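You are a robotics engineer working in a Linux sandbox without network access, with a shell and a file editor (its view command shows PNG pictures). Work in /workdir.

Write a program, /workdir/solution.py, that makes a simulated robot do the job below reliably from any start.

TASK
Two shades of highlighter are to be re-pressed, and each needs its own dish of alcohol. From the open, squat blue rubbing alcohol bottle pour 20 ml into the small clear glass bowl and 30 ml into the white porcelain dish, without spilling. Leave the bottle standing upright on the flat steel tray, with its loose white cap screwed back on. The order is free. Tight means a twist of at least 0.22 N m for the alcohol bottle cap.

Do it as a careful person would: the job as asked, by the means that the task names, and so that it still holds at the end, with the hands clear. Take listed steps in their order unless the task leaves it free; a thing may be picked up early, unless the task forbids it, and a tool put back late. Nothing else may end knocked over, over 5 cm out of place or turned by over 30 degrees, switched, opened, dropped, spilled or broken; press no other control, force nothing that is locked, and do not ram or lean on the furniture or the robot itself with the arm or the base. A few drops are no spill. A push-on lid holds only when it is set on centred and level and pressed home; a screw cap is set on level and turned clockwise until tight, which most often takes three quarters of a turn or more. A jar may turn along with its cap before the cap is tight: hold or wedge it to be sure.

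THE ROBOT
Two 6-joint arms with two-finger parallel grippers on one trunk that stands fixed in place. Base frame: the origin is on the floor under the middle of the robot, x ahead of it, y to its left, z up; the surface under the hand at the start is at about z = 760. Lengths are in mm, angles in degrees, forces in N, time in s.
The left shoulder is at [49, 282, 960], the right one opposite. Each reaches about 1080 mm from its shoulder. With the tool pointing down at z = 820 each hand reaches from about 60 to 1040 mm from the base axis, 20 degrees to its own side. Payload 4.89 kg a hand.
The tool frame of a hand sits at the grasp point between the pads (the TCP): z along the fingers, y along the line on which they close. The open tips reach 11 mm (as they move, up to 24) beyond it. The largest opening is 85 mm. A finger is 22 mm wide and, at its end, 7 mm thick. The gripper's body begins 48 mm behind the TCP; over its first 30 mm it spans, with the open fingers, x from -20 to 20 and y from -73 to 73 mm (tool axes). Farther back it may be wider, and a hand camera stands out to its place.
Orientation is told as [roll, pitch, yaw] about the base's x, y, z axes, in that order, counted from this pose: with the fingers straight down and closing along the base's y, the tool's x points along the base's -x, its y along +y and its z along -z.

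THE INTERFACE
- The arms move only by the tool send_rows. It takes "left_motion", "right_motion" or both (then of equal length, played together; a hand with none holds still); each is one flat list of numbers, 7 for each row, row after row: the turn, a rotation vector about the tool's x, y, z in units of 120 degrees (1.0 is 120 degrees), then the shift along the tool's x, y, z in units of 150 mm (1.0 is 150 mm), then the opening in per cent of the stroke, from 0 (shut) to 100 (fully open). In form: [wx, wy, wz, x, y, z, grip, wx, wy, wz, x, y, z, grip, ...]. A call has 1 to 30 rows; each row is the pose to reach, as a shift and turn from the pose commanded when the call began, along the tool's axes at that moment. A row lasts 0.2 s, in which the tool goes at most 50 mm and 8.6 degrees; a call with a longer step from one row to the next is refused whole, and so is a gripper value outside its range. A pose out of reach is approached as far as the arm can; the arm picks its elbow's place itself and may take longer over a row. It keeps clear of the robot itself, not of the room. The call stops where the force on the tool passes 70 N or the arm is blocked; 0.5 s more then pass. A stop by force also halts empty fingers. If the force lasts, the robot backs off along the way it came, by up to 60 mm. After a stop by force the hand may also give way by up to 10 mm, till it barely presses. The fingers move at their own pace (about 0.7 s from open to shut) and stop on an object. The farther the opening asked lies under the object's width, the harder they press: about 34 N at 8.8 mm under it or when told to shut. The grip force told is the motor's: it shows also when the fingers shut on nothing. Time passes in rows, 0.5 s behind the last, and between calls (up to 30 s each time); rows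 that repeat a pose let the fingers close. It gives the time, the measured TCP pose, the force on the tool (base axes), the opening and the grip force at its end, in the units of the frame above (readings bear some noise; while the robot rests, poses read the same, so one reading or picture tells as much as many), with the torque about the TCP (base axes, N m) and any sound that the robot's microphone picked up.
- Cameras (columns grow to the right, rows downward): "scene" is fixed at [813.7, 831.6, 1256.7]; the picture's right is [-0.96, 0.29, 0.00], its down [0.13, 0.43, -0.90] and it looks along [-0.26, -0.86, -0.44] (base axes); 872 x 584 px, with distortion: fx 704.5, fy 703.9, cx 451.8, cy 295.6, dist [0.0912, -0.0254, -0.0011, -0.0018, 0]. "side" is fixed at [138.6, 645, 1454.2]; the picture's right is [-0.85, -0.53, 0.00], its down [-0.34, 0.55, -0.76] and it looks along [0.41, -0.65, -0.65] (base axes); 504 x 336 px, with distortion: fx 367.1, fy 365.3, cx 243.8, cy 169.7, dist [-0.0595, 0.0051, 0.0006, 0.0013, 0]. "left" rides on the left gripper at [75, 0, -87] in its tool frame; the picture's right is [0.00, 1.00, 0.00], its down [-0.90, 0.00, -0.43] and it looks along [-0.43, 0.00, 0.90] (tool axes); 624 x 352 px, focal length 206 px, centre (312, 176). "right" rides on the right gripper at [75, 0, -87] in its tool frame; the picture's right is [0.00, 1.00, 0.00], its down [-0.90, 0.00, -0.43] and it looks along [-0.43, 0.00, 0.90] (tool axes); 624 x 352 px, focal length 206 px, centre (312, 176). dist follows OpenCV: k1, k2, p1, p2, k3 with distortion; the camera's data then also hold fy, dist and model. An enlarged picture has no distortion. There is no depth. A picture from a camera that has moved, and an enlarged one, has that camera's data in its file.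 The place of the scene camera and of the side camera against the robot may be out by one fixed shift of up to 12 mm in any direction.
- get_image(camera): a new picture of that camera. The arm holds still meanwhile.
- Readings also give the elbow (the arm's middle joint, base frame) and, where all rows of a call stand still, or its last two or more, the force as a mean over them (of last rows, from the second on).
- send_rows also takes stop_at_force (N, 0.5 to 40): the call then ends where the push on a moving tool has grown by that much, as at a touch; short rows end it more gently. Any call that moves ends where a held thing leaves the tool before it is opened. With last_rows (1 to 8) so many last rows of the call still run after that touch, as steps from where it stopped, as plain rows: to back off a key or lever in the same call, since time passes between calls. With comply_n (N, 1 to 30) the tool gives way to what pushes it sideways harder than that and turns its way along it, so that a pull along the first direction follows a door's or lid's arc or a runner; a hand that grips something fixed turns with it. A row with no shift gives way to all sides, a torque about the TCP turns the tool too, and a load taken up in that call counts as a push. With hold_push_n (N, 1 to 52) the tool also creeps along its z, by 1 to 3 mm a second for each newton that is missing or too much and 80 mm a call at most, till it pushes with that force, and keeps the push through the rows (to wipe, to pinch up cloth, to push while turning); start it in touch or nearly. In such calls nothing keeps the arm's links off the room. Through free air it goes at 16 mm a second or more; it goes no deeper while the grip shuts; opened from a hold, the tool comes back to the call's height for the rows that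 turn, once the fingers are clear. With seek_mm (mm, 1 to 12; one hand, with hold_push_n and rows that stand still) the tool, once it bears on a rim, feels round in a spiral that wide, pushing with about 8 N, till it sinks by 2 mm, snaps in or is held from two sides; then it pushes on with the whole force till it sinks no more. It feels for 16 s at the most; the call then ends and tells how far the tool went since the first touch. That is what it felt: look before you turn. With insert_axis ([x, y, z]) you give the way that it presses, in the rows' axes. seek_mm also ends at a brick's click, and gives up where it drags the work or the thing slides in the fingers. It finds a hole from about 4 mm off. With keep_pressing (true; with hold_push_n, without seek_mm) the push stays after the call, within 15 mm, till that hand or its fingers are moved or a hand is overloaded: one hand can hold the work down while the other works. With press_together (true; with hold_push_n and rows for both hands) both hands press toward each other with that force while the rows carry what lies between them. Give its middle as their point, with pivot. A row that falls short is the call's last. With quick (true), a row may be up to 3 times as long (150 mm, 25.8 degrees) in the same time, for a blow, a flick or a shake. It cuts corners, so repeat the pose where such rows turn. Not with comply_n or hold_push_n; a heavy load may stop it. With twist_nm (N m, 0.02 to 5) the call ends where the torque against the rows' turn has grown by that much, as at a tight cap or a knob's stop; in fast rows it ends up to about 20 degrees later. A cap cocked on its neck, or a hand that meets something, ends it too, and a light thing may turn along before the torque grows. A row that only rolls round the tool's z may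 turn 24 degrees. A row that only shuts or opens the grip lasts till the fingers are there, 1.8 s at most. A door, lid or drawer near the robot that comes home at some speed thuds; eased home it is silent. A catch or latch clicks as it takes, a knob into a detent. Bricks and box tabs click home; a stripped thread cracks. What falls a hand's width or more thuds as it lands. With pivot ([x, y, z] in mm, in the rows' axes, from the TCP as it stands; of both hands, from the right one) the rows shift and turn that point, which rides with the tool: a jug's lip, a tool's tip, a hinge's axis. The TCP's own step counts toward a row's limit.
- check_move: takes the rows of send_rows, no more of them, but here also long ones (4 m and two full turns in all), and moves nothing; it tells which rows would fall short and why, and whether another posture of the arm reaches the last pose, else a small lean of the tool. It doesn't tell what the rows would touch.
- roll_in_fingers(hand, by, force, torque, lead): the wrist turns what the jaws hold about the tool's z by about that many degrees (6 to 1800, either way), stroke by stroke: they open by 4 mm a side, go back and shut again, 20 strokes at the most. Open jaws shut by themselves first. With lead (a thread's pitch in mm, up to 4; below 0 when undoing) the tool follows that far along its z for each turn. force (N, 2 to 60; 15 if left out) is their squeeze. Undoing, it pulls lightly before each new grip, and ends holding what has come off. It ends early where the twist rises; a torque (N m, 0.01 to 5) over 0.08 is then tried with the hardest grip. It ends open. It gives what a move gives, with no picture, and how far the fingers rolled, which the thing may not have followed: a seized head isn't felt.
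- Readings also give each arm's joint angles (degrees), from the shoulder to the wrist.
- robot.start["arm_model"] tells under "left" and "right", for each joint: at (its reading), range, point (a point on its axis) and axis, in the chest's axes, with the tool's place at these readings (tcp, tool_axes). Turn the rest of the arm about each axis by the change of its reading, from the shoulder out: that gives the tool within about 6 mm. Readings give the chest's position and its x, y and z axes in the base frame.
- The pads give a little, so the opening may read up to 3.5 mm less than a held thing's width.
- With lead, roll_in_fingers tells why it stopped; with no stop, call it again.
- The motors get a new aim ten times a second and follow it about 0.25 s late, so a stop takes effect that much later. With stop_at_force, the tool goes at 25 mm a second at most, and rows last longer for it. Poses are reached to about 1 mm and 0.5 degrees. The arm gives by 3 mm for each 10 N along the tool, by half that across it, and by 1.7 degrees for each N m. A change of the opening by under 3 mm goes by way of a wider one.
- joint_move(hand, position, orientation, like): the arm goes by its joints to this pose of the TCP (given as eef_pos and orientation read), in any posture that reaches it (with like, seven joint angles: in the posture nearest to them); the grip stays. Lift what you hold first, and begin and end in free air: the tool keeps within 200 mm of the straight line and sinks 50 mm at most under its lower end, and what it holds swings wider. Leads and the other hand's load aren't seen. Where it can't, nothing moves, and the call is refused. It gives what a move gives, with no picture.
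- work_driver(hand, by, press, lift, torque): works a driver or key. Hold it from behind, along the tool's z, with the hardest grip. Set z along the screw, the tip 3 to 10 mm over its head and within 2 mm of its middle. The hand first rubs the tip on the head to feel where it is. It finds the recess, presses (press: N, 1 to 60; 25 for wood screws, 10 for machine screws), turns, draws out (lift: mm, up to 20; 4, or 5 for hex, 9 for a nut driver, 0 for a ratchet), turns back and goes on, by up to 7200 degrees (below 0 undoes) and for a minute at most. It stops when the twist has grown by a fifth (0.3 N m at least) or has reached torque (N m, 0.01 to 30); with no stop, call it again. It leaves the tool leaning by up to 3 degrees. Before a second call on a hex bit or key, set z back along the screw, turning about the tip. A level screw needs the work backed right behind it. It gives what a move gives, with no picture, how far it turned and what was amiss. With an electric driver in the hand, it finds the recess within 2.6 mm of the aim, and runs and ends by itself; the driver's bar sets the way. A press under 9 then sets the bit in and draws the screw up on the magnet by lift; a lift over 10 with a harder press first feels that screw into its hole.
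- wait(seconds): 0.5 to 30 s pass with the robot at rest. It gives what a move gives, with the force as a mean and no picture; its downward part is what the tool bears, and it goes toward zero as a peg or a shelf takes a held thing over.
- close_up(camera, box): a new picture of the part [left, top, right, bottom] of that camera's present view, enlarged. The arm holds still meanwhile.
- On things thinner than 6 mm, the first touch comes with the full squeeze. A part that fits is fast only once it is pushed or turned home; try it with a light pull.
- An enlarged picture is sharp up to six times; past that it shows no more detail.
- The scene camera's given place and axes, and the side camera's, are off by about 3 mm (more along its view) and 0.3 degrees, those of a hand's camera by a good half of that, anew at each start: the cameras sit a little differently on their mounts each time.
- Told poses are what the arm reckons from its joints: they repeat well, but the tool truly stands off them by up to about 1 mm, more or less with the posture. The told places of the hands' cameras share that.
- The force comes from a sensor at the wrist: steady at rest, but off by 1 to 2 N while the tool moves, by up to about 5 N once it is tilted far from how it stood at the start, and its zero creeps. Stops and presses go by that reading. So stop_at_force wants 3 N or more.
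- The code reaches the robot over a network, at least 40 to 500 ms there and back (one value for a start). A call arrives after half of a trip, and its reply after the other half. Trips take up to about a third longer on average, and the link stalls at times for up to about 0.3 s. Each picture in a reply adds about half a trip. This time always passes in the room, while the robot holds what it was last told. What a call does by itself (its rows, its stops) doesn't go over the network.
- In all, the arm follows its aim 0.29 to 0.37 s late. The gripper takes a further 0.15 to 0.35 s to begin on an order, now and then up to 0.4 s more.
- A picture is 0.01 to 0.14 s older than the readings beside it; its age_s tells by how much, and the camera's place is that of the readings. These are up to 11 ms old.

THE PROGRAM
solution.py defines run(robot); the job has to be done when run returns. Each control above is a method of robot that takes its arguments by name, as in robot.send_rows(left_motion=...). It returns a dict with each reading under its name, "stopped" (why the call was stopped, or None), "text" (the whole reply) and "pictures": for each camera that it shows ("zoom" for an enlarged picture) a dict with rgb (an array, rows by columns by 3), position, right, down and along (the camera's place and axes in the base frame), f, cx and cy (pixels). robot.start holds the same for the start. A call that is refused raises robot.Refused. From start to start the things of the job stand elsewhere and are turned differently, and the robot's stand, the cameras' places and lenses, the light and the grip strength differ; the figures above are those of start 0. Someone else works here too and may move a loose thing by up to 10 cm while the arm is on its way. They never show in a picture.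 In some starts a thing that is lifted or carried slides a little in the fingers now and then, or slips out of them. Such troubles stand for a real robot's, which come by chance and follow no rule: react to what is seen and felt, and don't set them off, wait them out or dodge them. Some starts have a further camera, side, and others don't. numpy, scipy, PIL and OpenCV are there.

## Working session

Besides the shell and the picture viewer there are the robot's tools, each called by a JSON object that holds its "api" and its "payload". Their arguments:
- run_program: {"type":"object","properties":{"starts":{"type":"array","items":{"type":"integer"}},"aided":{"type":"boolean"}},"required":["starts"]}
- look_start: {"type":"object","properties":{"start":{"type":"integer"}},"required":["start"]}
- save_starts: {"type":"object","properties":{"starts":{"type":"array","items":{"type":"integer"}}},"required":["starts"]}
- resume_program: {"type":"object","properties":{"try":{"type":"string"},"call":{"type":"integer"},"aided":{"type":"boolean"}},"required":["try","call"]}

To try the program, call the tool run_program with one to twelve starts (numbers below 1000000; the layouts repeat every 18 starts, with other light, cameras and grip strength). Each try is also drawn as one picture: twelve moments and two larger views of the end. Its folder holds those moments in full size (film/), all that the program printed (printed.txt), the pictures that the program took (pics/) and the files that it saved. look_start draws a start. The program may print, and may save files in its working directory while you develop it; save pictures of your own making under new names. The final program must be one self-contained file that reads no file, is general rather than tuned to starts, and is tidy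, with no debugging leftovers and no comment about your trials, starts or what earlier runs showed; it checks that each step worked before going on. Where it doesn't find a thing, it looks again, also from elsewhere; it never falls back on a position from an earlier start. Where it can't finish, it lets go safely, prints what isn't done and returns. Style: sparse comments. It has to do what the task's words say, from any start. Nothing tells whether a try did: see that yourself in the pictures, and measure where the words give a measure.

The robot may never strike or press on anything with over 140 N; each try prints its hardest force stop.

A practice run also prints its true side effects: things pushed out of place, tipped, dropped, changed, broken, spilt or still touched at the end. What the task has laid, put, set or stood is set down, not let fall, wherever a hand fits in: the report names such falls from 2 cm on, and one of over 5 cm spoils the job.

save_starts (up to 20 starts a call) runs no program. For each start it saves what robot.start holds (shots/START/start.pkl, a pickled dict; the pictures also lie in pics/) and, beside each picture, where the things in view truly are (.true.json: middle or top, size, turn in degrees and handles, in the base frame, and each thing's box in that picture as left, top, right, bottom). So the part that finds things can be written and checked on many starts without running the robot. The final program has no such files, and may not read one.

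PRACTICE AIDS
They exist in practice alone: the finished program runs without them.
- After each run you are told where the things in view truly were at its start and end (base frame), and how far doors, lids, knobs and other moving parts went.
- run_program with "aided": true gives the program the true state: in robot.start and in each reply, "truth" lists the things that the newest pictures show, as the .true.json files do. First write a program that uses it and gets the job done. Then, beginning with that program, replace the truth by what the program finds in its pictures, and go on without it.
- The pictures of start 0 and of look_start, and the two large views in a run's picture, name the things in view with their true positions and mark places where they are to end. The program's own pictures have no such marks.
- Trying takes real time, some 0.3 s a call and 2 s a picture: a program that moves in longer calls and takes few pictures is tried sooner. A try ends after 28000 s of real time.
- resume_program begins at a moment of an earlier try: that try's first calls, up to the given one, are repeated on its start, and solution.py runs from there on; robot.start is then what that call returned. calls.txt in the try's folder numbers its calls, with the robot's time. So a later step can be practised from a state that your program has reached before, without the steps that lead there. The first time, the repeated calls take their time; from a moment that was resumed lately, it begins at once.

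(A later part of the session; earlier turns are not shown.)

```bash
cd /workdir; cut -c1-215 runs/014_start38/notes.txt | sed 's/stopped in row/STOP/; s/; the commanded pose.*//' | grep -v "^ *[0-9.]* #[0-9]* mouth.*HOLD" | head -90
```

```text
   0.0 > pour dish
   0.0 > survey
   1.8 left [] [449.8, 200.7, 1079.8] [0.1, -0.2, 0.0] F [0.2, -0.1, 0.1] Tz 0.01 w 85.20 0.00 
   2.9 right [] [449.8, -200.7, 1079.8] [0.1, -0.2, -0.1] F [0.8, 0.2, -0.3] Tz 0.01 w 85.20 0.30 
   9.5 #5 spot bottle [ 1. -4.] 0.73
   9.5 #5 spot dish [-1.  0.] 0.68
   9.5 #5 spot cap [ 0. -2.] 1.20
   9.5 #5 spot tray [-1.  0.] 0.93
   9.5 #5 spot bowl [-5. -3.] 0.34
  23.1 #6 spot bowl [-2. -1.] 0.46
  23.1    rim bowl [-1.  -0.6] 0.89
  40.7 joint_move left [-77.9, -0.2, 0.0, 118.1, 11.6, -67.9, -6.2]
  40.7 > grip_bottle left -22.44
  48.7 #7 spot bottle [-2.4  1.6] 0.73
  48.7 #8 mouth [-1.8  0.4  1.7] tilt 0.45 0 share 0.97 at [555.5  29.3 864.2]
  51.1 #9 mouth [-1.7  0.3  1.1] tilt 0.54 0 share 1.00 at [555.8  29.1 863.6]
  54.9 left ['stop_at_force'] [556.2, 30.0, 805.0] [0.7, 74.8, 158.4] F [-4.0, -1.5, -1.1] Tz 0.36 w 85.20 0.10 
  54.9 #10 mouth [-0.6  0.1  0.9] tilt 0.16 0 share 1.00 at [556.5  29.  863.4]
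  58.6 left [] [556.0, 29.9, 806.0] [-1.1, 75.0, 156.2] F [-3.9, -1.3, -1.5] Tz 0.38 w 75.20 41.50 
  67.4 #12 spot dish [1.5 0.5] 1.06
  67.4    rim dish [ 0.9 -1.4] 0.76
  67.4 > fill dish Stance(azimuth=np.float64(-35.71326691856924), lean=90, cost=np.float64(7.354130613153908))
  69.6 TOP dish 85.64
  77.7 TOP dish 86.90
  85.8 TOP dish 88.42
  93.9 TOP dish 89.89
 107.4 > pour bowl
 115.6 #28 spot bowl [1.  1.4] 0.32
 115.6    rim bowl [-0.4  0.4] 0.93
 115.6 > fill bowl Stance(azimuth=np.float64(-1.090960067747357), lean=90, cost=np.float64(11.23207890677373))
 118.3 TOP bowl 91.44
 126.5 TOP bowl 92.59
 134.7 TOP bowl 94.41
 148.3 > stand_bottle [596. 420. 864.]
 157.1 left ['stop_at_force'] [596.3, 419.2, 807.2] [-0.4, 75.2, -148.6] F [-1.9, -0.5, 0.2] Tz -0.13 w 74.80 40.50 ["STOP 11 (left hand): the force on the tool changed by as much as was asked; the command
 159.3 left [] [596.2, 419.3, 807.2] [-0.4, 75.2, -148.6] F [-2.8, -0.3, 0.0] Tz -0.16 w 85.20 0.20 
 162.1 #43 mouth [-1.7 -0.7  0.4] tilt 0.37 0 share 0.98 at [596.7 419.3 864.9]
 162.1 #44 on tray True [ 1.  0. 49.]
 162.1 > close_bottle
 172.7 joint_move left [-69.9, 1.8, 0.0, 95.9, 97.9, 89.9, -14.9]
 178.4 joint_move right [-78.1, -0.2, 0.0, 118.1, 11.6, -67.5, -6.4]
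 178.4 > take_cap left
 184.2 left [] [557.4, -42.2, 930.7] [-0.1, -0.2, -90.2] F [-0.2, 0.0, 0.5] Tz 0.00 w 59.20 0.00 
 184.2 #45 spot cap [0. 1.] 1.27
 185.8 #46 spot cap [1. 1.] 1.15
 188.2 left ['stop_at_force'] [558.0, -70.0, 788.1] [-0.1, -0.2, -90.2] F [-0.2, 0.0, 0.6] Tz -0.01 w 59.20 0.00 
 190.1 left [] [558.0, -70.0, 788.2] [-0.1, -0.2, -90.2] F [0.0, -0.2, 1.1] Tz 0.00 w 33.20 41.70 
 191.7 left [] [558.0, -70.0, 788.1] [-0.1, -0.2, -90.2] F [-0.3, 0.2, 0.7] Tz 0.00 w 50.00 0.10 
 195.1 left [] [558.1, -70.1, 788.2] [-0.1, 0.1, 0.1] F [-0.2, 0.2, 0.7] Tz 0.00 w 33.60 41.80 
 202.2 > grip_bottle right 65.38
 214.6 #47 spot bottle [-0.7 -3.4] 0.73
 214.6 #48 mouth [-0.8 -1.4  0.3] tilt 0.33 0 share 1.00 at [597.3 418.8 864.8]
 217.1 #49 mouth [-0.8 -1.5  0.1] tilt 0.66 0 share 1.00 at [597.5 419.  864.6]
 220.9 right ['stop_at_force'] [602.5, 417.9, 808.0] [-0.1, 75.1, -114.9] F [-4.4, 6.4, -1.8] Tz -0.88 w 85.20 0.20 
 220.9 #50 mouth [ 0.2 -0.4  0.1] tilt 0.23 0 share 1.00 at [598.3 419.7 864.6]
 224.6 right [] [597.2, 419.3, 807.5] [0.1, 75.1, -114.7] F [-4.0, 6.0, -2.5] Tz -0.84 w 76.00 41.10 
 224.6 > seat_cap left right [598.7 420.6 864. ] 245.38
 224.6 #51 mouth [-0.3 -0.5  0.1] tilt 0.25 0 share 0.99 at [597.8 420.7 864.6]
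 234.0 left ['stop_at_force'] [597.7, 421.4, 882.9] [-0.1, 0.1, 65.2] F [-0.3, 0.2, 0.9] Tz 0.02 w 33.60 41.60 ["STOP 9 (left hand): the force on the tool changed by as much as was asked; the commanded pos
 234.0 #52 covered 12.50 cap [-0.2 -0.6 -1. ]
 234.0 > screw_cap left right [598.7 420.6 864. ] 245.38
 236.2 left [] [597.8, 421.3, 882.9] [0.4, 0.0, 65.2] F [-0.4, 0.2, 0.5] Tz -0.01 w 46.40 0.10 
 239.9 left [] [597.9, 421.5, 877.7] [0.2, -0.2, 115.7] F [-0.4, 0.1, 0.8] Tz 0.01 w 33.60 41.50 
 242.6 left ['hold_push_n', 'twist_nm'] [598.0, 421.7, 876.4] [0.1, 0.0, 15.5] F [0.4, -1.6, 5.6] Tz 0.04 w 33.60 41.10 
 244.7 left [] [597.9, 421.5, 876.4] [0.2, -0.1, 15.4] F [-0.4, 0.0, 0.3] Tz 0.00 w 46.40 0.10 
 250.0 left [] [597.7, 421.1, 876.6] [0.2, -0.1, 115.5] F [1.1, 0.9, 1.2] Tz 0.01 w 33.60 41.60 
 252.7 left ['hold_push_n', 'twist_nm'] [597.9, 421.3, 875.5] [0.2, 0.1, 15.5] F [-0.6, 0.5, 3.5] Tz 0.03 w 33.60 41.80 
 254.3 left [] [597.5, 420.8, 873.9] [0.2, 0.2, 15.5] F [-0.2, 0.4, 0.8] Tz 0.01 w 46.40 0.10 
 259.5 left [] [597.4, 421.2, 877.0] [0.2, 0.1, 115.2] F [1.6, 2.2, 0.5] Tz 0.00 w 33.20 41.80 
 261.7 left ['hold_push_n', 'twist_nm'] [597.8, 421.1, 876.3] [0.3, 0.1, 50.2] F [-0.5, 0.8, 1.7] Tz -0.41 w 33.20 41.50 ['STOP 8 (left hand): the torque grew by the amount asked
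 263.4 left [] [597.8, 421.1, 876.3] [0.3, 0.1, 50.8] F [0.1, 0.3, 0.3] Tz 0.00 w 46.40 0.00 
 264.4 #53 covered 15.00 cap [-0.7  0.4 -4. ]
 266.2 left [] [597.6, 421.4, 877.5] [0.2, 0.1, 66.0] F [-0.3, 0.2, 0.5] Tz 0.01 w 56.40 0.00 
 272.4 right [] [596.9, 419.4, 807.6] [0.4, 75.0, -114.9] F [-3.8, 5.8, -3.2] Tz -0.79 w 85.20 0.00 
 295.6 joint_move right [-69.9, 1.9, 0.0, 95.9, 97.9, 89.9, -14.8]
 305.0 right ['stop_at_force'] [616.7, -283.6, 787.8] [0.1, 0.1, 13.9] F [-0.2, 0.2, 0.4] Tz 0.01 w 85.20 0.00 
 306.7 right [] [616.9, -283.7, 788.2] [0.2, 0.0, 13.7] F [-1.1, 0.1, 2.9] Tz 0.01 w 79.20 41.60 
 318.3 right [] [677.1, -132.0, 1002.7] [-180.0, -70.6, -155.1] F [-5.5, 6.4, -3.9] Tz -1.07 w 79.20 41.20 ['right hand out of reach, approached as far as the arm can: row 23 (row 23: joint 4 at its end (1 is at the
```

```bash
cd /workdir && grep -E "HOLD|TOP|>|!|TRUTH|spot bottle|covered" runs/014_start44/notes.txt | sed 's/ at \[[^]]*\]//; s/Stance//' | cut -c1-150
```

```text
   0.0 > pour dish
   0.0 > survey
  13.4 #5 spot bottle [-15.  43.] 0.61
  53.5 > grip_bottle left -34.70
  62.4 #9 spot bottle [-33.4  30.6] 0.77
  62.4 ! grip_bottle Trouble('the bottle is not where it was')
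  62.4 ! pour Trouble('the bottle is not where it was')
  62.4 > recover
  67.4 > pour dish
  67.4 > survey
  99.2 #16 spot bottle [3. 1.] 0.63
 121.5 > grip_bottle right 15.09
 129.5 #17 spot bottle [-24.4  -2.4] 0.68
 143.6 #21 mouth [-0.2 -0.6  0.3] tilt 0.32 0 share 1.00 HOLD pitch 14.7 slid [ 0.3 -0.2 -0.9]
 151.6 > fill dish (azimuth=np.float64(-26.2285580398026), lean=-90, cost=np.float64(7.315836801533045))
 151.6 #23 mouth [-0.8 -0.7  0.7] tilt 59.75 60 share 1.00 HOLD pitch 14.7 slid [ 0.3 -0.2 -0.9]
 154.8 TOP dish 85.49
 154.8 #25 mouth [ 0.  -0.8 -0.2] tilt 72.83 73 share 1.00 HOLD pitch 14.7 slid [ 0.3 -0.3 -0.9]
 162.5 #26 mouth [-0.6 -0.7 -0.1] tilt 72.94 73 share 0.99 HOLD pitch 14.7 slid [ 0.3 -0.4 -0.9]
 164.7 TOP dish 85.94
 164.7 #28 mouth [-2.9 -0.3  2. ] tilt 77.18 76 share 0.78 HOLD pitch 14.0 slid [ 0.7 -0.6 -3.5]
 172.4 #29 mouth [-0.2 -0.   0.3] tilt 76.45 76 share 0.99 HOLD pitch 14.7 slid [ 0.2 -0.3 -0.8]
 174.6 TOP dish 87.09
 174.6 #31 mouth [-2.9  0.4  1.4] tilt 77.78 77 share 0.78 HOLD pitch 14.1 slid [ 0.7 -0.7 -3.4]
 182.4 #32 mouth [-0.1 -0.5  0.6] tilt 76.78 77 share 0.99 HOLD pitch 14.7 slid [ 0.2 -0.3 -0.9]
 184.5 TOP dish 87.89
 184.5 #34 mouth [-2.3 -0.5  1.4] tilt 78.79 78 share 0.79 HOLD pitch 14.0 slid [ 0.8 -0.6 -3.5]
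 192.3 #35 mouth [-1.1 -0.5  0.2] tilt 78.17 78 share 0.97 HOLD pitch 14.7 slid [ 0.2 -0.3 -0.9]
 200.3 > pour bowl
 200.3 #37 mouth [-0.1 -0.2  0.1] tilt 0.23 0 share 1.00 HOLD pitch 14.5 slid [ 0.1 -0.3 -1.1]
 209.3 > fill bowl (azimuth=np.float64(26.575744397420923), lean=90, cost=np.float64(11.219864923577067))
 209.3 #39 mouth [-0.1 -0.2  1. ] tilt 60.18 60 share 1.00 HOLD pitch 14.6 slid [ 0.  -0.3 -1.1]
 212.7 TOP bowl 90.05
 212.7 #41 mouth [-2.8 -1.1  1.5] tilt 79.75 79 share 0.80 HOLD pitch 13.9 slid [ 0.5 -0.1 -3.7]
 220.6 #42 mouth [-0.6 -1.  -0.2] tilt 79.03 79 share 0.99 HOLD pitch 14.5 slid [ 0.  -0.3 -1.1]
 222.7 TOP bowl 91.73
 222.7 #44 mouth [-3.2 -0.3  1.2] tilt 81.90 81 share 0.78 HOLD pitch 13.9 slid [ 0.5 -0.  -3.7]
 230.6 #45 mouth [-0.5 -0.3  0.3] tilt 81.10 81 share 0.98 HOLD pitch 14.6 slid [ 0.1 -0.2 -1. ]
 232.7 TOP bowl 92.95
 232.7 #47 mouth [-3.4 -0.3  2. ] tilt 83.41 83 share 0.82 HOLD pitch 13.8 slid [ 0.4  0.  -3.9]
 240.5 #48 mouth [-0.8 -0.5  0.6] tilt 82.94 83 share 1.00 HOLD pitch 14.6 slid [ 0.1 -0.2 -1. ]
 248.7 #50 mouth [-0.  -0.8  0.3] tilt 0.31 0 share 1.00 HOLD pitch 14.7 slid [ 0.3 -0.2 -0.8]
 248.7 > stand_bottle [516.  60. 864.]
 253.4 #51 mouth [-0.6 -0.8  1. ] tilt 0.13 0 share 1.00 HOLD pitch 14.6 slid [ 0.2 -0.1 -1. ]
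 258.5 #52 mouth [-0.3 -0.3  0.3] tilt 0.20 0 share 1.00 HOLD pitch 14.5 slid [ 0.2 -0.2 -1. ]
 264.4 > close_bottle
 278.8 > take_cap left
 292.9 TRUTH moved cap [510.0, -220.0, 768.0] [513.0, -221.0, 768.0]
 307.5 > grip_bottle right 30.44
 316.4 #57 spot bottle [-30.2 -12.7] 0.67
 328.5 > seat_cap left right [517.1  60.1 864. ] 210.44
 343.4 #62 covered 12.00 cap [-1.1  0.2 -1. ]
 343.4 > screw_cap left right [517.1  60.1 864. ] 210.44
 378.0 #63 covered 15.00 cap [-1.1  0.9 -4. ]
```

```bash
cd /workdir && ls && cat mk.sh && wc -l p_*.py d_*.py lib.py mock.py && cat p_core.py p_things.py
```

```text
__pycache__
a1.py
a2.py
a3.py
a4.py
base.py
d_aid.py
d_cal.py
d_log.py
dev.py
e1.py
e2.py
e3.py
e4.py
e5.py
e6.py
kin.py
lib.py
lib0.py
mk.sh
mock.py
mont.py
old
p_core.py
p_fit.py
p_job.py
p_plan.py
p_pour.py
p_see.py
p_things.py
pics
runs
shots
solution.py
start0
tmp
#!/bin/bash
cd /workdir; cat "$@" > solution.py; python3 -m py_compile solution.py && wc -l solution.py
  245 p_core.py
   49 p_fit.py
  448 p_job.py
  172 p_plan.py
   14 p_pour.py
  251 p_see.py
   18 p_things.py
   39 d_aid.py
   26 d_cal.py
   73 d_log.py
   23 lib.py
   95 mock.py
 1453 total
"""Pour two measures of alcohol, screw the cap on and stand the bottle on the tray."""

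from collections import namedtuple
from itertools import islice

import cv2
import numpy as np
from scipy import ndimage
from scipy.optimize import brentq, least_squares
from scipy.spatial.transform import Rotation

# Lengths in mm, angles in degrees, volumes in ml.
TABLE = 760.0
UP = np.array([0.0, 0.0, 1.0])
TOOL_DOWN = np.diag([-1.0, 1.0, -1.0])
CAMERA_AT = np.array([75.0, 0.0, -87.0])
CAMERA_PITCH = 25.5


class Trouble(Exception):
    pass


# ---------------------------------------------------------------- geometry

def unit(v):
    v = np.asarray(v, float)
    return v / np.maximum(np.linalg.norm(v, axis=-1, keepdims=True), 1e-9)


def turn(axis, degrees):
    return Rotation.from_rotvec(unit(axis) * np.radians(degrees)).as_matrix()


def heading(azimuth):
    return np.array([np.cos(np.radians(azimuth)), np.sin(np.radians(azimuth)), 0.0])


def azimuth_of(v):
    return np.degrees(np.arctan2(v[1], v[0]))


def angle_between(a, b):
    return np.degrees(np.arccos(np.clip(unit(a) @ unit(b), -1, 1)))


def at_height(p, z):
    return np.array([p[0], p[1], z], float)


def apart(a, b):
    return np.hypot(a[0] - b[0], a[1] - b[1])


def ring(centre, radius, angles, axis=UP):
    """Points of a circle; angles count from the direction nearest to +x."""
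    second = unit(np.cross(axis, [1.0, 0.0, 0.0] if abs(axis[0]) < 0.99 else -UP))
    a = np.radians(angles)[:, None]
    return centre + radius * (np.cos(a) * np.cross(second, axis) + np.sin(a) * second)


def straight(start, end, mm, degrees):
    (p0, r0), (p1, r1) = start, end
    swing = Rotation.from_matrix(r1 @ r0.T).as_rotvec()
    steps = max(np.linalg.norm(p1 - p0) / mm, np.degrees(np.linalg.norm(swing)) / degrees, 1)
    n = int(np.ceil(steps - 1e-9))
    return [(p0 + (p1 - p0) * s, Rotation.from_rotvec(swing * s).as_matrix() @ r0)
            for s in np.arange(1, n + 1) / n]


# ---------------------------------------------------------------- arms

class Arm:
    def __init__(self, robot, name):
        self.robot, self.name = robot, name
        self.side = 1 if name == "left" else -1
        model = robot.start["arm_model"][name]
        points, axes = np.array(model["point"]), np.array(model["axis"])
        self.base = np.array(robot.start["chest position"]) + points[0]
        self.upper = np.linalg.norm(np.cross(points[3] - points[1], axes[1]))
        self.fore = np.linalg.norm(np.cross(points[4] - points[3], axes[1]))
        self.offset = abs((points[5] - points[0]) @ axes[1])
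        self.wrist = abs((points[6] - points[5]) @ axes[5])
        self.hand = (np.array(model["tcp"]) - points[5]) @ np.array(model["tool_axes"])[2]
        self.limits = np.array(model["range"])[[0, 1, 3, 4, 5, 6]]
        self.view = robot.start["pictures"][name]
        self.lens_at, self.balance = lens_place(self.view), white_balance(self.view)
        self.reply = robot.start
        self.aim = self.pose
        self.grip = min(100.0, self.width / 0.85)

    def reading(self, key):
        return np.array(self.reply[f"{self.name}_{key}"], float)

    @property
    def pose(self):
        turned = Rotation.from_euler("xyz", self.reading("orientation"), degrees=True)
        return self.reading("eef_pos"), turned.as_matrix() @ TOOL_DOWN

    @property
    def width(self):
        return float(self.reading("gripper_width"))

    @property
    def flipped(self):
        return self.reading("joint angles")[5] < 0

    def holds(self, size):
        return -6 < self.width - size < 2

    def joints(self, p, r, flipped):
        """Elbow-up joint angles for poses, and the reach that is left."""
        def dot(a, b):
            return (a * b).sum(-1)

        x, z = r[..., 0], r[..., 2]
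        sign = -1 if flipped else 1
        centre = p - self.hand * z - self.base
        out = np.maximum(np.hypot(centre[..., 0], centre[..., 1]), self.offset + 1e-6)
        pan = np.arctan2(centre[..., 1], centre[..., 0]) + self.side * np.arcsin(self.offset / out)
        ahead = np.stack([np.cos(pan), np.sin(pan), 0 * pan], -1)
        across = np.cross(UP, ahead)
        link = sign * unit(np.cross(z, across))
        knee = centre - self.wrist * link
        far, high = dot(knee, ahead), knee[..., 2]
        a, b = self.upper, self.fore
        elbow = np.arccos(np.clip((far ** 2 + high ** 2 - a * a - b * b) / (2 * a * b), -1, 1))
        lift = np.arctan2(far, high) - np.arctan2(b * np.sin(elbow), a + b * np.cos(elbow))
        pitch = lift + elbow + np.pi / 2 - np.arctan2(dot(link, ahead), link[..., 2])
        low = np.radians(self.limits[3].mean()) - np.pi
        pitch = (pitch - low) % (2 * np.pi) + low
        yaw = sign * np.arccos(np.clip(-self.side * dot(z, across), -1, 1))
        roll = self.side * np.arctan2(dot(np.cross(link, x), z), -dot(link, x))
        angles = np.degrees(np.stack([-self.side * pan, lift, elbow, pitch, yaw, roll], -1))
        return angles, a + b - np.hypot(far, high)

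    def strain(self, poses, flipped):
        """Small for easy poses, infinite for those the arm can't take."""
        q, spare = self.joints(np.array([p for p, _ in poses]), np.array([r for _, r in poses]), flipped)
        room = np.minimum(q - self.limits[:, 0], self.limits[:, 1] - q)
        bend = np.abs(np.abs(q[:, 4]) - 90).max()
        if spare.min() < 4 or room.min() < 5 or bend > 68 or q[:, 2].max() > 152:
            return np.inf
        return (bend / 45) ** 2 + 20 / spare.min() + max(q[:, 2].max() - 135, 0) / 10

    def play(self, poses, grip=None, **options):
        """Run through the poses; returns why it stopped, or None."""
        if grip is not None:
            self.grip = grip
        for first in range(0, len(poses), 30):
            part = poses[first:first + 30]
            origin, axes = self.aim
            rows = []
            for p, r in part:
                rows += list(Rotation.from_matrix(axes.T @ r).as_rotvec(degrees=True) / 120)
                rows += list(axes.T @ (p - origin) / 150) + [self.grip]
            motion = {f"{self.name}_motion": [float(v) for v in rows]}
            self.reply = self.robot.send_rows(**motion, **options)
            short = "out of reach" in self.reply["text"]
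            self.aim = part[-1]
            if self.reply["stopped"] or short or "hold_push_n" in options:
                self.aim = self.pose
            if self.reply["stopped"] or short:
                return self.reply["stopped"] or "out of reach"
        return None

    def follow(self, poses, mm=45.0, degrees=8.2, **options):
        """Through the poses, with further ones between those that lie far apart."""
        rows = [step for a, b in zip([self.aim] + poses, poses) for step in straight(a, b, mm, degrees)]
        why = self.play(rows, **options)
        if why:
            raise Trouble(f"the {self.name} arm was stopped: {why}")

    def go(self, p, r=None, mm=40.0, degrees=8.0, rest=0, **options):
        end = (np.asarray(p, float), self.aim[1] if r is None else r)
        return self.play(straight(self.aim, end, mm, degrees) + [end] * rest, **options)

    def shift(self, by, **options):
        return self.go(self.aim[0] + by, **options)

    def travel(self, p, r=None, **options):
        why = self.go(p, r, **options)
        if why:
            raise Trouble(f"the {self.name} arm was stopped: {why}")

    def trim(self, p, r):
        """Take out what is left between a pose and the measured one."""
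        self.aim = self.pose
        return self.go(p, r, rest=1)

    def fingers(self, opening):
        self.play([self.aim] * 3, grip=float(np.clip(opening / 0.85, 0, 100)))

    def repose(self, p, r, flipped):
        q, _ = self.joints(p, r, flipped)
        angles = Rotation.from_matrix(r @ TOOL_DOWN).as_euler("xyz", degrees=True)
        self.reply = self.robot.joint_move(
            hand=self.name, position=p.tolist(), orientation=angles.tolist(),
            like=np.insert(q, 2, 0.0).tolist())
        self.aim = self.pose

    def placed(self, pic):
        p, r = self.pose
        return dict(pic, position=p + r @ self.lens_at, rgb=pic["rgb"] * self.balance)

    def picture(self):
        return self.placed(self.robot.get_image(camera=self.name)["pictures"][self.name])

    def close_up(self, centre, radius, axis=UP):
        """An enlarged picture that holds a circle."""
        size = np.array(self.view["rgb"].shape[1::-1])
        circle = ring(centre, radius, np.arange(0, 360, 20), axis)
        seen = project(self.placed(aimed(self.view, self.pose[1])), circle)
        low, high = np.clip(seen.min(0), 0, size), np.clip(seen.max(0), 0, size)
        half = size / 2 * np.clip(((high - low) / size).max(), 1 / 6, 1)
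        middle = np.clip((low + high) / 2, half, size - half)
        box = [int(round(v)) for v in (*(middle - half), *(middle + half))]
        return self.placed(self.robot.close_up(camera=self.name, box=box)["pictures"]["zoom"])


# ---------------------------------------------------------------- pictures

def aimed(pic, tool_axes):
    lens = tool_axes @ turn([0, 1, 0], -CAMERA_PITCH)
    return dict(pic, right=lens[:, 1], down=-lens[:, 0], along=lens[:, 2])


def project(pic, points):
    v = np.asarray(points, float) - pic["position"]
    depth = np.maximum(v @ pic["along"], 1e-3)
    x, y = v @ pic["right"] / depth, v @ pic["down"] / depth
    return np.stack([pic["cx"] + pic["f"] * x, pic["cy"] + pic["f"] * y], -1) - 0.5


def sample(image, pixels):
    """Image values at the pixels; NaN outside the picture."""
    pixels = np.clip(pixels, -9, 9999).astype(np.float32)
    flat = pixels.reshape(-1, pixels.shape[-2], 2)
    values = cv2.remap(image.astype(np.float32), flat[..., 0], flat[..., 1], cv2.INTER_LINEAR,
                       borderMode=cv2.BORDER_CONSTANT, borderValue=(np.nan,) * 3)
    return values.reshape(pixels.shape[:-1] + image.shape[2:])


def log_colour(pic, blur=0.8):
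    return np.log(cv2.GaussianBlur(pic["rgb"].astype(np.float32), (0, 0), blur) + 8)


# ---------------------------------------------------------------- the things

# sure: the score from which a thing counts as seen. floor: the lowest the hand goes beside a vessel.
Thing = namedtuple("Thing", "name radius top sure dose floor", defaults=(None, None))
BOTTLE = Thing("bottle", radius=38.4, top=TABLE + 103, sure=0.15)
CAP = Thing("cap", radius=17.0, top=TABLE + 16, sure=0.55)
TRAY = Thing("tray", radius=102.0, top=TABLE + 9, sure=0.68)
DISH = Thing("dish", radius=39.5, top=TABLE + 31, sure=0.25, dose=30.0, floor=TABLE + 8)
BOWL = Thing("bowl", radius=31.0, top=TABLE + 39, sure=0.27, dose=20.0, floor=TABLE + 27)

BOTTLE_HEIGHT, MOUTH_RADIUS, NECK_RADIUS = 103.0, 12.6, 14.0
BOTTLE_DEPTHS = [0, 16, 18, 36, 43, 100, 103]
BOTTLE_RADII = [14, 14, 17, 34.5, 38.4, 38.4, 35]
TRAY_SIZE, TRAY_FLOOR = np.array([170.0, 110.0]), TABLE + 1
FINGER_EDGES = np.array([[(9.3, 43.5, 10), (9.3, 48, 10)], [(6, 42.6, 10.9), (-6, 42.6, 10.9)],
                         [(-10.6, 42.6, 3), (-10.6, 42.6, -21)]])
```

```bash
cd /workdir && cat p_plan.py p_fit.py p_pour.py
```

```text
# ---------------------------------------------------------------- planning

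GRASP_HEIGHT, GRASP_PITCH, GRASP_SHORT = 46.0, 15.0, 2.0
CARRY = TABLE + 185  # height of the mouth on the way
LOOK_TILT, READY_TILT, FULL_TILT = 60.0, 75.0, 97.0

Stance = namedtuple("Stance", "azimuth lean cost")
NO_STANCE = Stance(0, 0, np.inf)


class Hold:
    """The bottle in the hand: its mouth and its axes (ahead, left, up) in the tool frame."""

    def __init__(self, pitch=GRASP_PITCH, mouth=None):
        self.pitch = pitch
        self.axes = turn([0, 1, 0], pitch) @ np.array([[0.0, 0, 1], [0, -1, 0], [1, 0, 0]])
        self.plain = self.axes @ [GRASP_SHORT, 0, BOTTLE_HEIGHT - GRASP_HEIGHT]
        self.mouth = self.plain if mouth is None else mouth

    @property
    def slid(self):
        return np.linalg.norm(self.mouth - self.plain)

    def for_standing(self):
        """The same foot, but never a hand so flat that it would meet the table."""
        steeper = Hold(max(self.pitch, GRASP_PITCH - 1))
        return Hold(steeper.pitch, self.mouth + BOTTLE_HEIGHT * (steeper.axes - self.axes)[:, 2])


def hand_outline():
    """Points on the open hand and the wrist, in the tool frame."""
    corners = [(11, 45, 14), (11, 50, -20), (14, 68, -26), (14, 73, -50), (14, 73, -92)]
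    finger = np.concatenate([np.linspace(a, b, 5) for a, b in zip(corners, corners[1:])])
    parts = [finger * [x, y, 1] for x in (-1, 1) for y in (-1, 1)]
    parts.append([(x, y, z) for x, z in ((-55, -84), (-55, -121), (87, -84), (96, -107))
                  for y in (-20, 20)])
    for radius, z in ((38, -102), (38, -150), (38, -195), (58, -242)):
        parts.append(ring(np.array([0, 0, z]), radius, np.arange(0, 360, 30)))
    return np.concatenate(parts)


HAND = hand_outline()
BOTTLE_POINTS = np.concatenate([
    ring(-depth * UP, np.interp(depth, BOTTLE_DEPTHS, BOTTLE_RADII), np.arange(0, 360, 15))
    for depth in np.linspace(0, BOTTLE_HEIGHT, 24)])


def upright_pose(hold, mouth, azimuth):
    r = turn(UP, azimuth) @ hold.axes.T
    return mouth - r @ hold.mouth, r


def tilted_pose(hold, lip, stance, tilt):
    way = heading(stance.azimuth + stance.lean)
    tip = turn(np.cross(UP, way), tilt)
    r = tip @ turn(UP, stance.azimuth) @ hold.axes.T
    return lip - tip @ way * MOUTH_RADIUS - r @ hold.mouth, r


def load_points(hold, pose):
    p, r = pose
    return p + np.concatenate([HAND, hold.mouth + BOTTLE_POINTS @ hold.axes.T]) @ r.T


def lip_height(hold, stance, tilt, vessel, floor):
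    """The lowest lip that keeps hand and bottle over the vessel's rim and over the floor."""
    points = load_points(hold, tilted_pose(hold, np.zeros(3), stance, tilt))
    near = np.hypot(points[:, 0], points[:, 1]) < vessel.radius + 12
    return (np.where(near, max(vessel.top, floor), floor) + 6 - points[:, 2]).max()


def way_to_look(hold, place, stance):
    """From upright at carrying height to a tilt at which the hand's camera sees the vessel."""
    poses = []
    for tilt in np.linspace(0, LOOK_TILT, 13):
        left = 1 - tilt / LOOK_TILT
        height = max(lip_height(hold, stance, tilt, BOWL, TABLE + 62), CARRY - tilt)
        lip = at_height(place, height) - (15 + 60 * left) * heading(stance.azimuth)
        poses.append(tilted_pose(hold, lip, stance, tilt))
    return poses


def pouring_lip(hold, place, stance, vessel):
    return at_height(place, max(lip_height(hold, stance, t, vessel, vessel.floor)
                                for t in (READY_TILT, FULL_TILT)))


def azimuths_toward(arm, place):
    return azimuth_of(place[:2] - arm.base[:2]) + np.arange(-64, 65, 8)


def best_stance(arm, hold, place, vessel, crowding):
    best = NO_STANCE
    for lean in (60, -60, 70, -70, 80, -80, 90, -90):
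        height = pouring_lip(hold, place, Stance(0, lean, 0), vessel)[2]
        lip = at_height(place, height)
        for azimuth in azimuths_toward(arm, place):
            stance = Stance(azimuth, lean, 0)
            poses = [tilted_pose(hold, lip, stance, t) for t in (READY_TILT, FULL_TILT)]
            # With the pads one over the other, a bottle that turns between them keeps its tilt.
            cost = arm.strain(poses, True) + (height - vessel.top) / 10 + 7 * np.cos(np.radians(lean))
            if np.isfinite(cost):
                cost += crowding(load_points(hold, poses[0]), vessel)
            if cost < best.cost and np.isfinite(arm.strain(way_to_look(hold, place, stance), True)):
                best = Stance(azimuth, lean, cost)
    return best


def hover_pose(place, azimuth, higher=0.0):
    """Where the open hand looks at the standing bottle."""
    return upright_pose(Hold(), at_height(place, BOTTLE.top + 90 + higher) - 100 * heading(azimuth), azimuth)


def sides(arm, hold, place, crowding):
    """The stances from which to take the bottle at a place, or to leave it there."""
    for azimuth in azimuths_toward(arm, place):
        p, r = upright_pose(hold, at_height(place, BOTTLE.top), azimuth)
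        back = p - 55 * heading(azimuth)
        cost = arm.strain([(p, r), (back, r), (p + (CARRY - BOTTLE.top) * UP, r),
                           hover_pose(place, azimuth), hover_pose(place, azimuth, 60)], True)
        if np.isfinite(cost):
            swept = np.concatenate([point + HAND @ r.T for point in np.linspace(p, back, 4)])
            yield Stance(azimuth, 0, cost + crowding(swept, BOTTLE))


def best_side(arm, hold, place, crowding):
    return min(sides(arm, hold, place, crowding), key=lambda side: side.cost, default=NO_STANCE)


def down_pose(p, azimuth):
    """Fingers straight down, the camera on the side of that azimuth."""
    return np.asarray(p, float), turn(UP, azimuth + 180) @ TOOL_DOWN


def leaning_pose(p, lean):
    return np.asarray(p, float), turn([0, 1, 0], -lean) @ TOOL_DOWN


def swing(arm, hold, mouth, azimuth):
    """Upright poses that take the bottle round the shoulder to a place."""
    def polar(point, facing):
        out = point - arm.base
        pan = azimuth_of(out)
        return np.array([np.hypot(out[0], out[1]), pan, point[2], (facing - pan + 180) % 360 - 180])

    p, r = arm.aim
    first, last = polar(p + r @ hold.mouth, azimuth_of(r @ hold.axes[:, 0])), polar(mouth, azimuth)
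    change = last - first
    length = np.linalg.norm([change[0], np.radians(change[1]) * max(first[0], last[0]), change[2]])
    n = int(np.ceil(max(length / 36, abs(change[1] + change[3]) / 6.5))) + 2
    steps = np.cumsum(np.minimum(np.minimum(np.arange(n), np.arange(n)[::-1]) + 1, 3))
    poses = []
    for out, pan, z, aside in first + change * (steps / steps[-1])[:, None]:
        poses.append(upright_pose(hold, at_height(arm.base + out * heading(pan), z), pan + aside))
    return poses


def glide(arm, p, azimuth):
    """A straight way for the downward hand, turning as its wrist allows."""
    q = [arm.joints(*pose, False)[0] for pose in (arm.aim, down_pose(p, azimuth))]
    turned = arm.side * ((q[1] - q[0]) @ [-1, 0, 0, 0, 0, 1])
    n = int(np.ceil(max(np.linalg.norm(p - arm.aim[0]) / 40, abs(turned) / 8, 1)))
    return [down_pose(p + (arm.aim[0] - p) * s, azimuth - turned * s) for s in np.linspace(1, 0, n + 1)[1:]]


def pouring_pose(hold, place, stance, vessel, tilt):
    height = lip_height(hold, stance, tilt, vessel, vessel.floor)
    return tilted_pose(hold, at_height(place, height), stance, tilt)


# ---------------------------------------------------------------- seeing

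def brightness(pic, blur=0.8):
    return log_colour(pic, blur).mean(2)


def normals_of(pixels):
    """Outward normals of a closed convex curve."""
    along = unit(np.roll(pixels, -1, 0) - np.roll(pixels, 1, 0))
    normals = along[:, ::-1] * [1, -1]
    return normals * np.sign((normals * (pixels - pixels.mean(0))).sum())


def circle_outline(pic, centre, radius, axis=UP):
    pixels = project(pic, ring(centre, radius, np.arange(0, 360, 3), axis))
    return pixels, normals_of(pixels)


def falls(feature, pixels, normals, reach):
    """How steeply the feature falls outward, at offsets along each normal."""
    offsets = np.arange(-reach, reach + 0.25, 0.5)
    strips = sample(feature, pixels[:, None] + offsets[:, None] * normals[:, None])
    return offsets, np.nan_to_num(-np.gradient(strips, 0.5, axis=1))


def fit_outline(feature, outline, guess, reaches, least=0.02, prior=0.0, either=False):
    """Moves outline(params) onto the edges. Returns the params and the share of points that fit."""
    params = guess = np.array(guess, float)
    for reach in reaches:
        pixels, normals = outline(params)
        offsets, fall = falls(feature, pixels, normals, reach)
        fall = np.abs(fall) if either else fall
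        rows, at = np.arange(len(fall)), fall[:, 1:-1].argmax(1) + 1
        before, peak, after = fall[rows, at - 1], fall[rows, at], fall[rows, at + 1]
        nudge = np.clip(0.25 * (after - before) / np.maximum(2 * peak - before - after, 1e-9), -0.5, 0.5)
        edges = pixels + (offsets[at] + nudge)[:, None] * normals
        seen = peak > least
        if seen.sum() < 10:
            return params, 0.0

        def misses(q):
            return np.append(((outline(q)[0] - edges) * normals).sum(1)[seen], prior * (q - guess))

        for loss in ("soft_l1", "cauchy"):
            params = least_squares(misses, params, loss=loss, f_scale=max(reach / 8, 0.4), max_nfev=12,
                                   diff_step=None, x_scale=1.0).x
    return params, (np.abs(misses(params)[:seen.sum()]) < max(reach / 3, 1)).sum() / len(seen)




# ---------------------------------------------------------------- the liquid

def tilts_of_a_pour(ready, top):
    return [*np.linspace(ready, top, 8)[1:], *[top] * 10, *np.linspace(top, ready, 4)[1:], *[ready] * 8]


class Flow:
    def __init__(self):
        self.onset = 81.0

    def ready_tilt(self):
        return self.onset - 8
```

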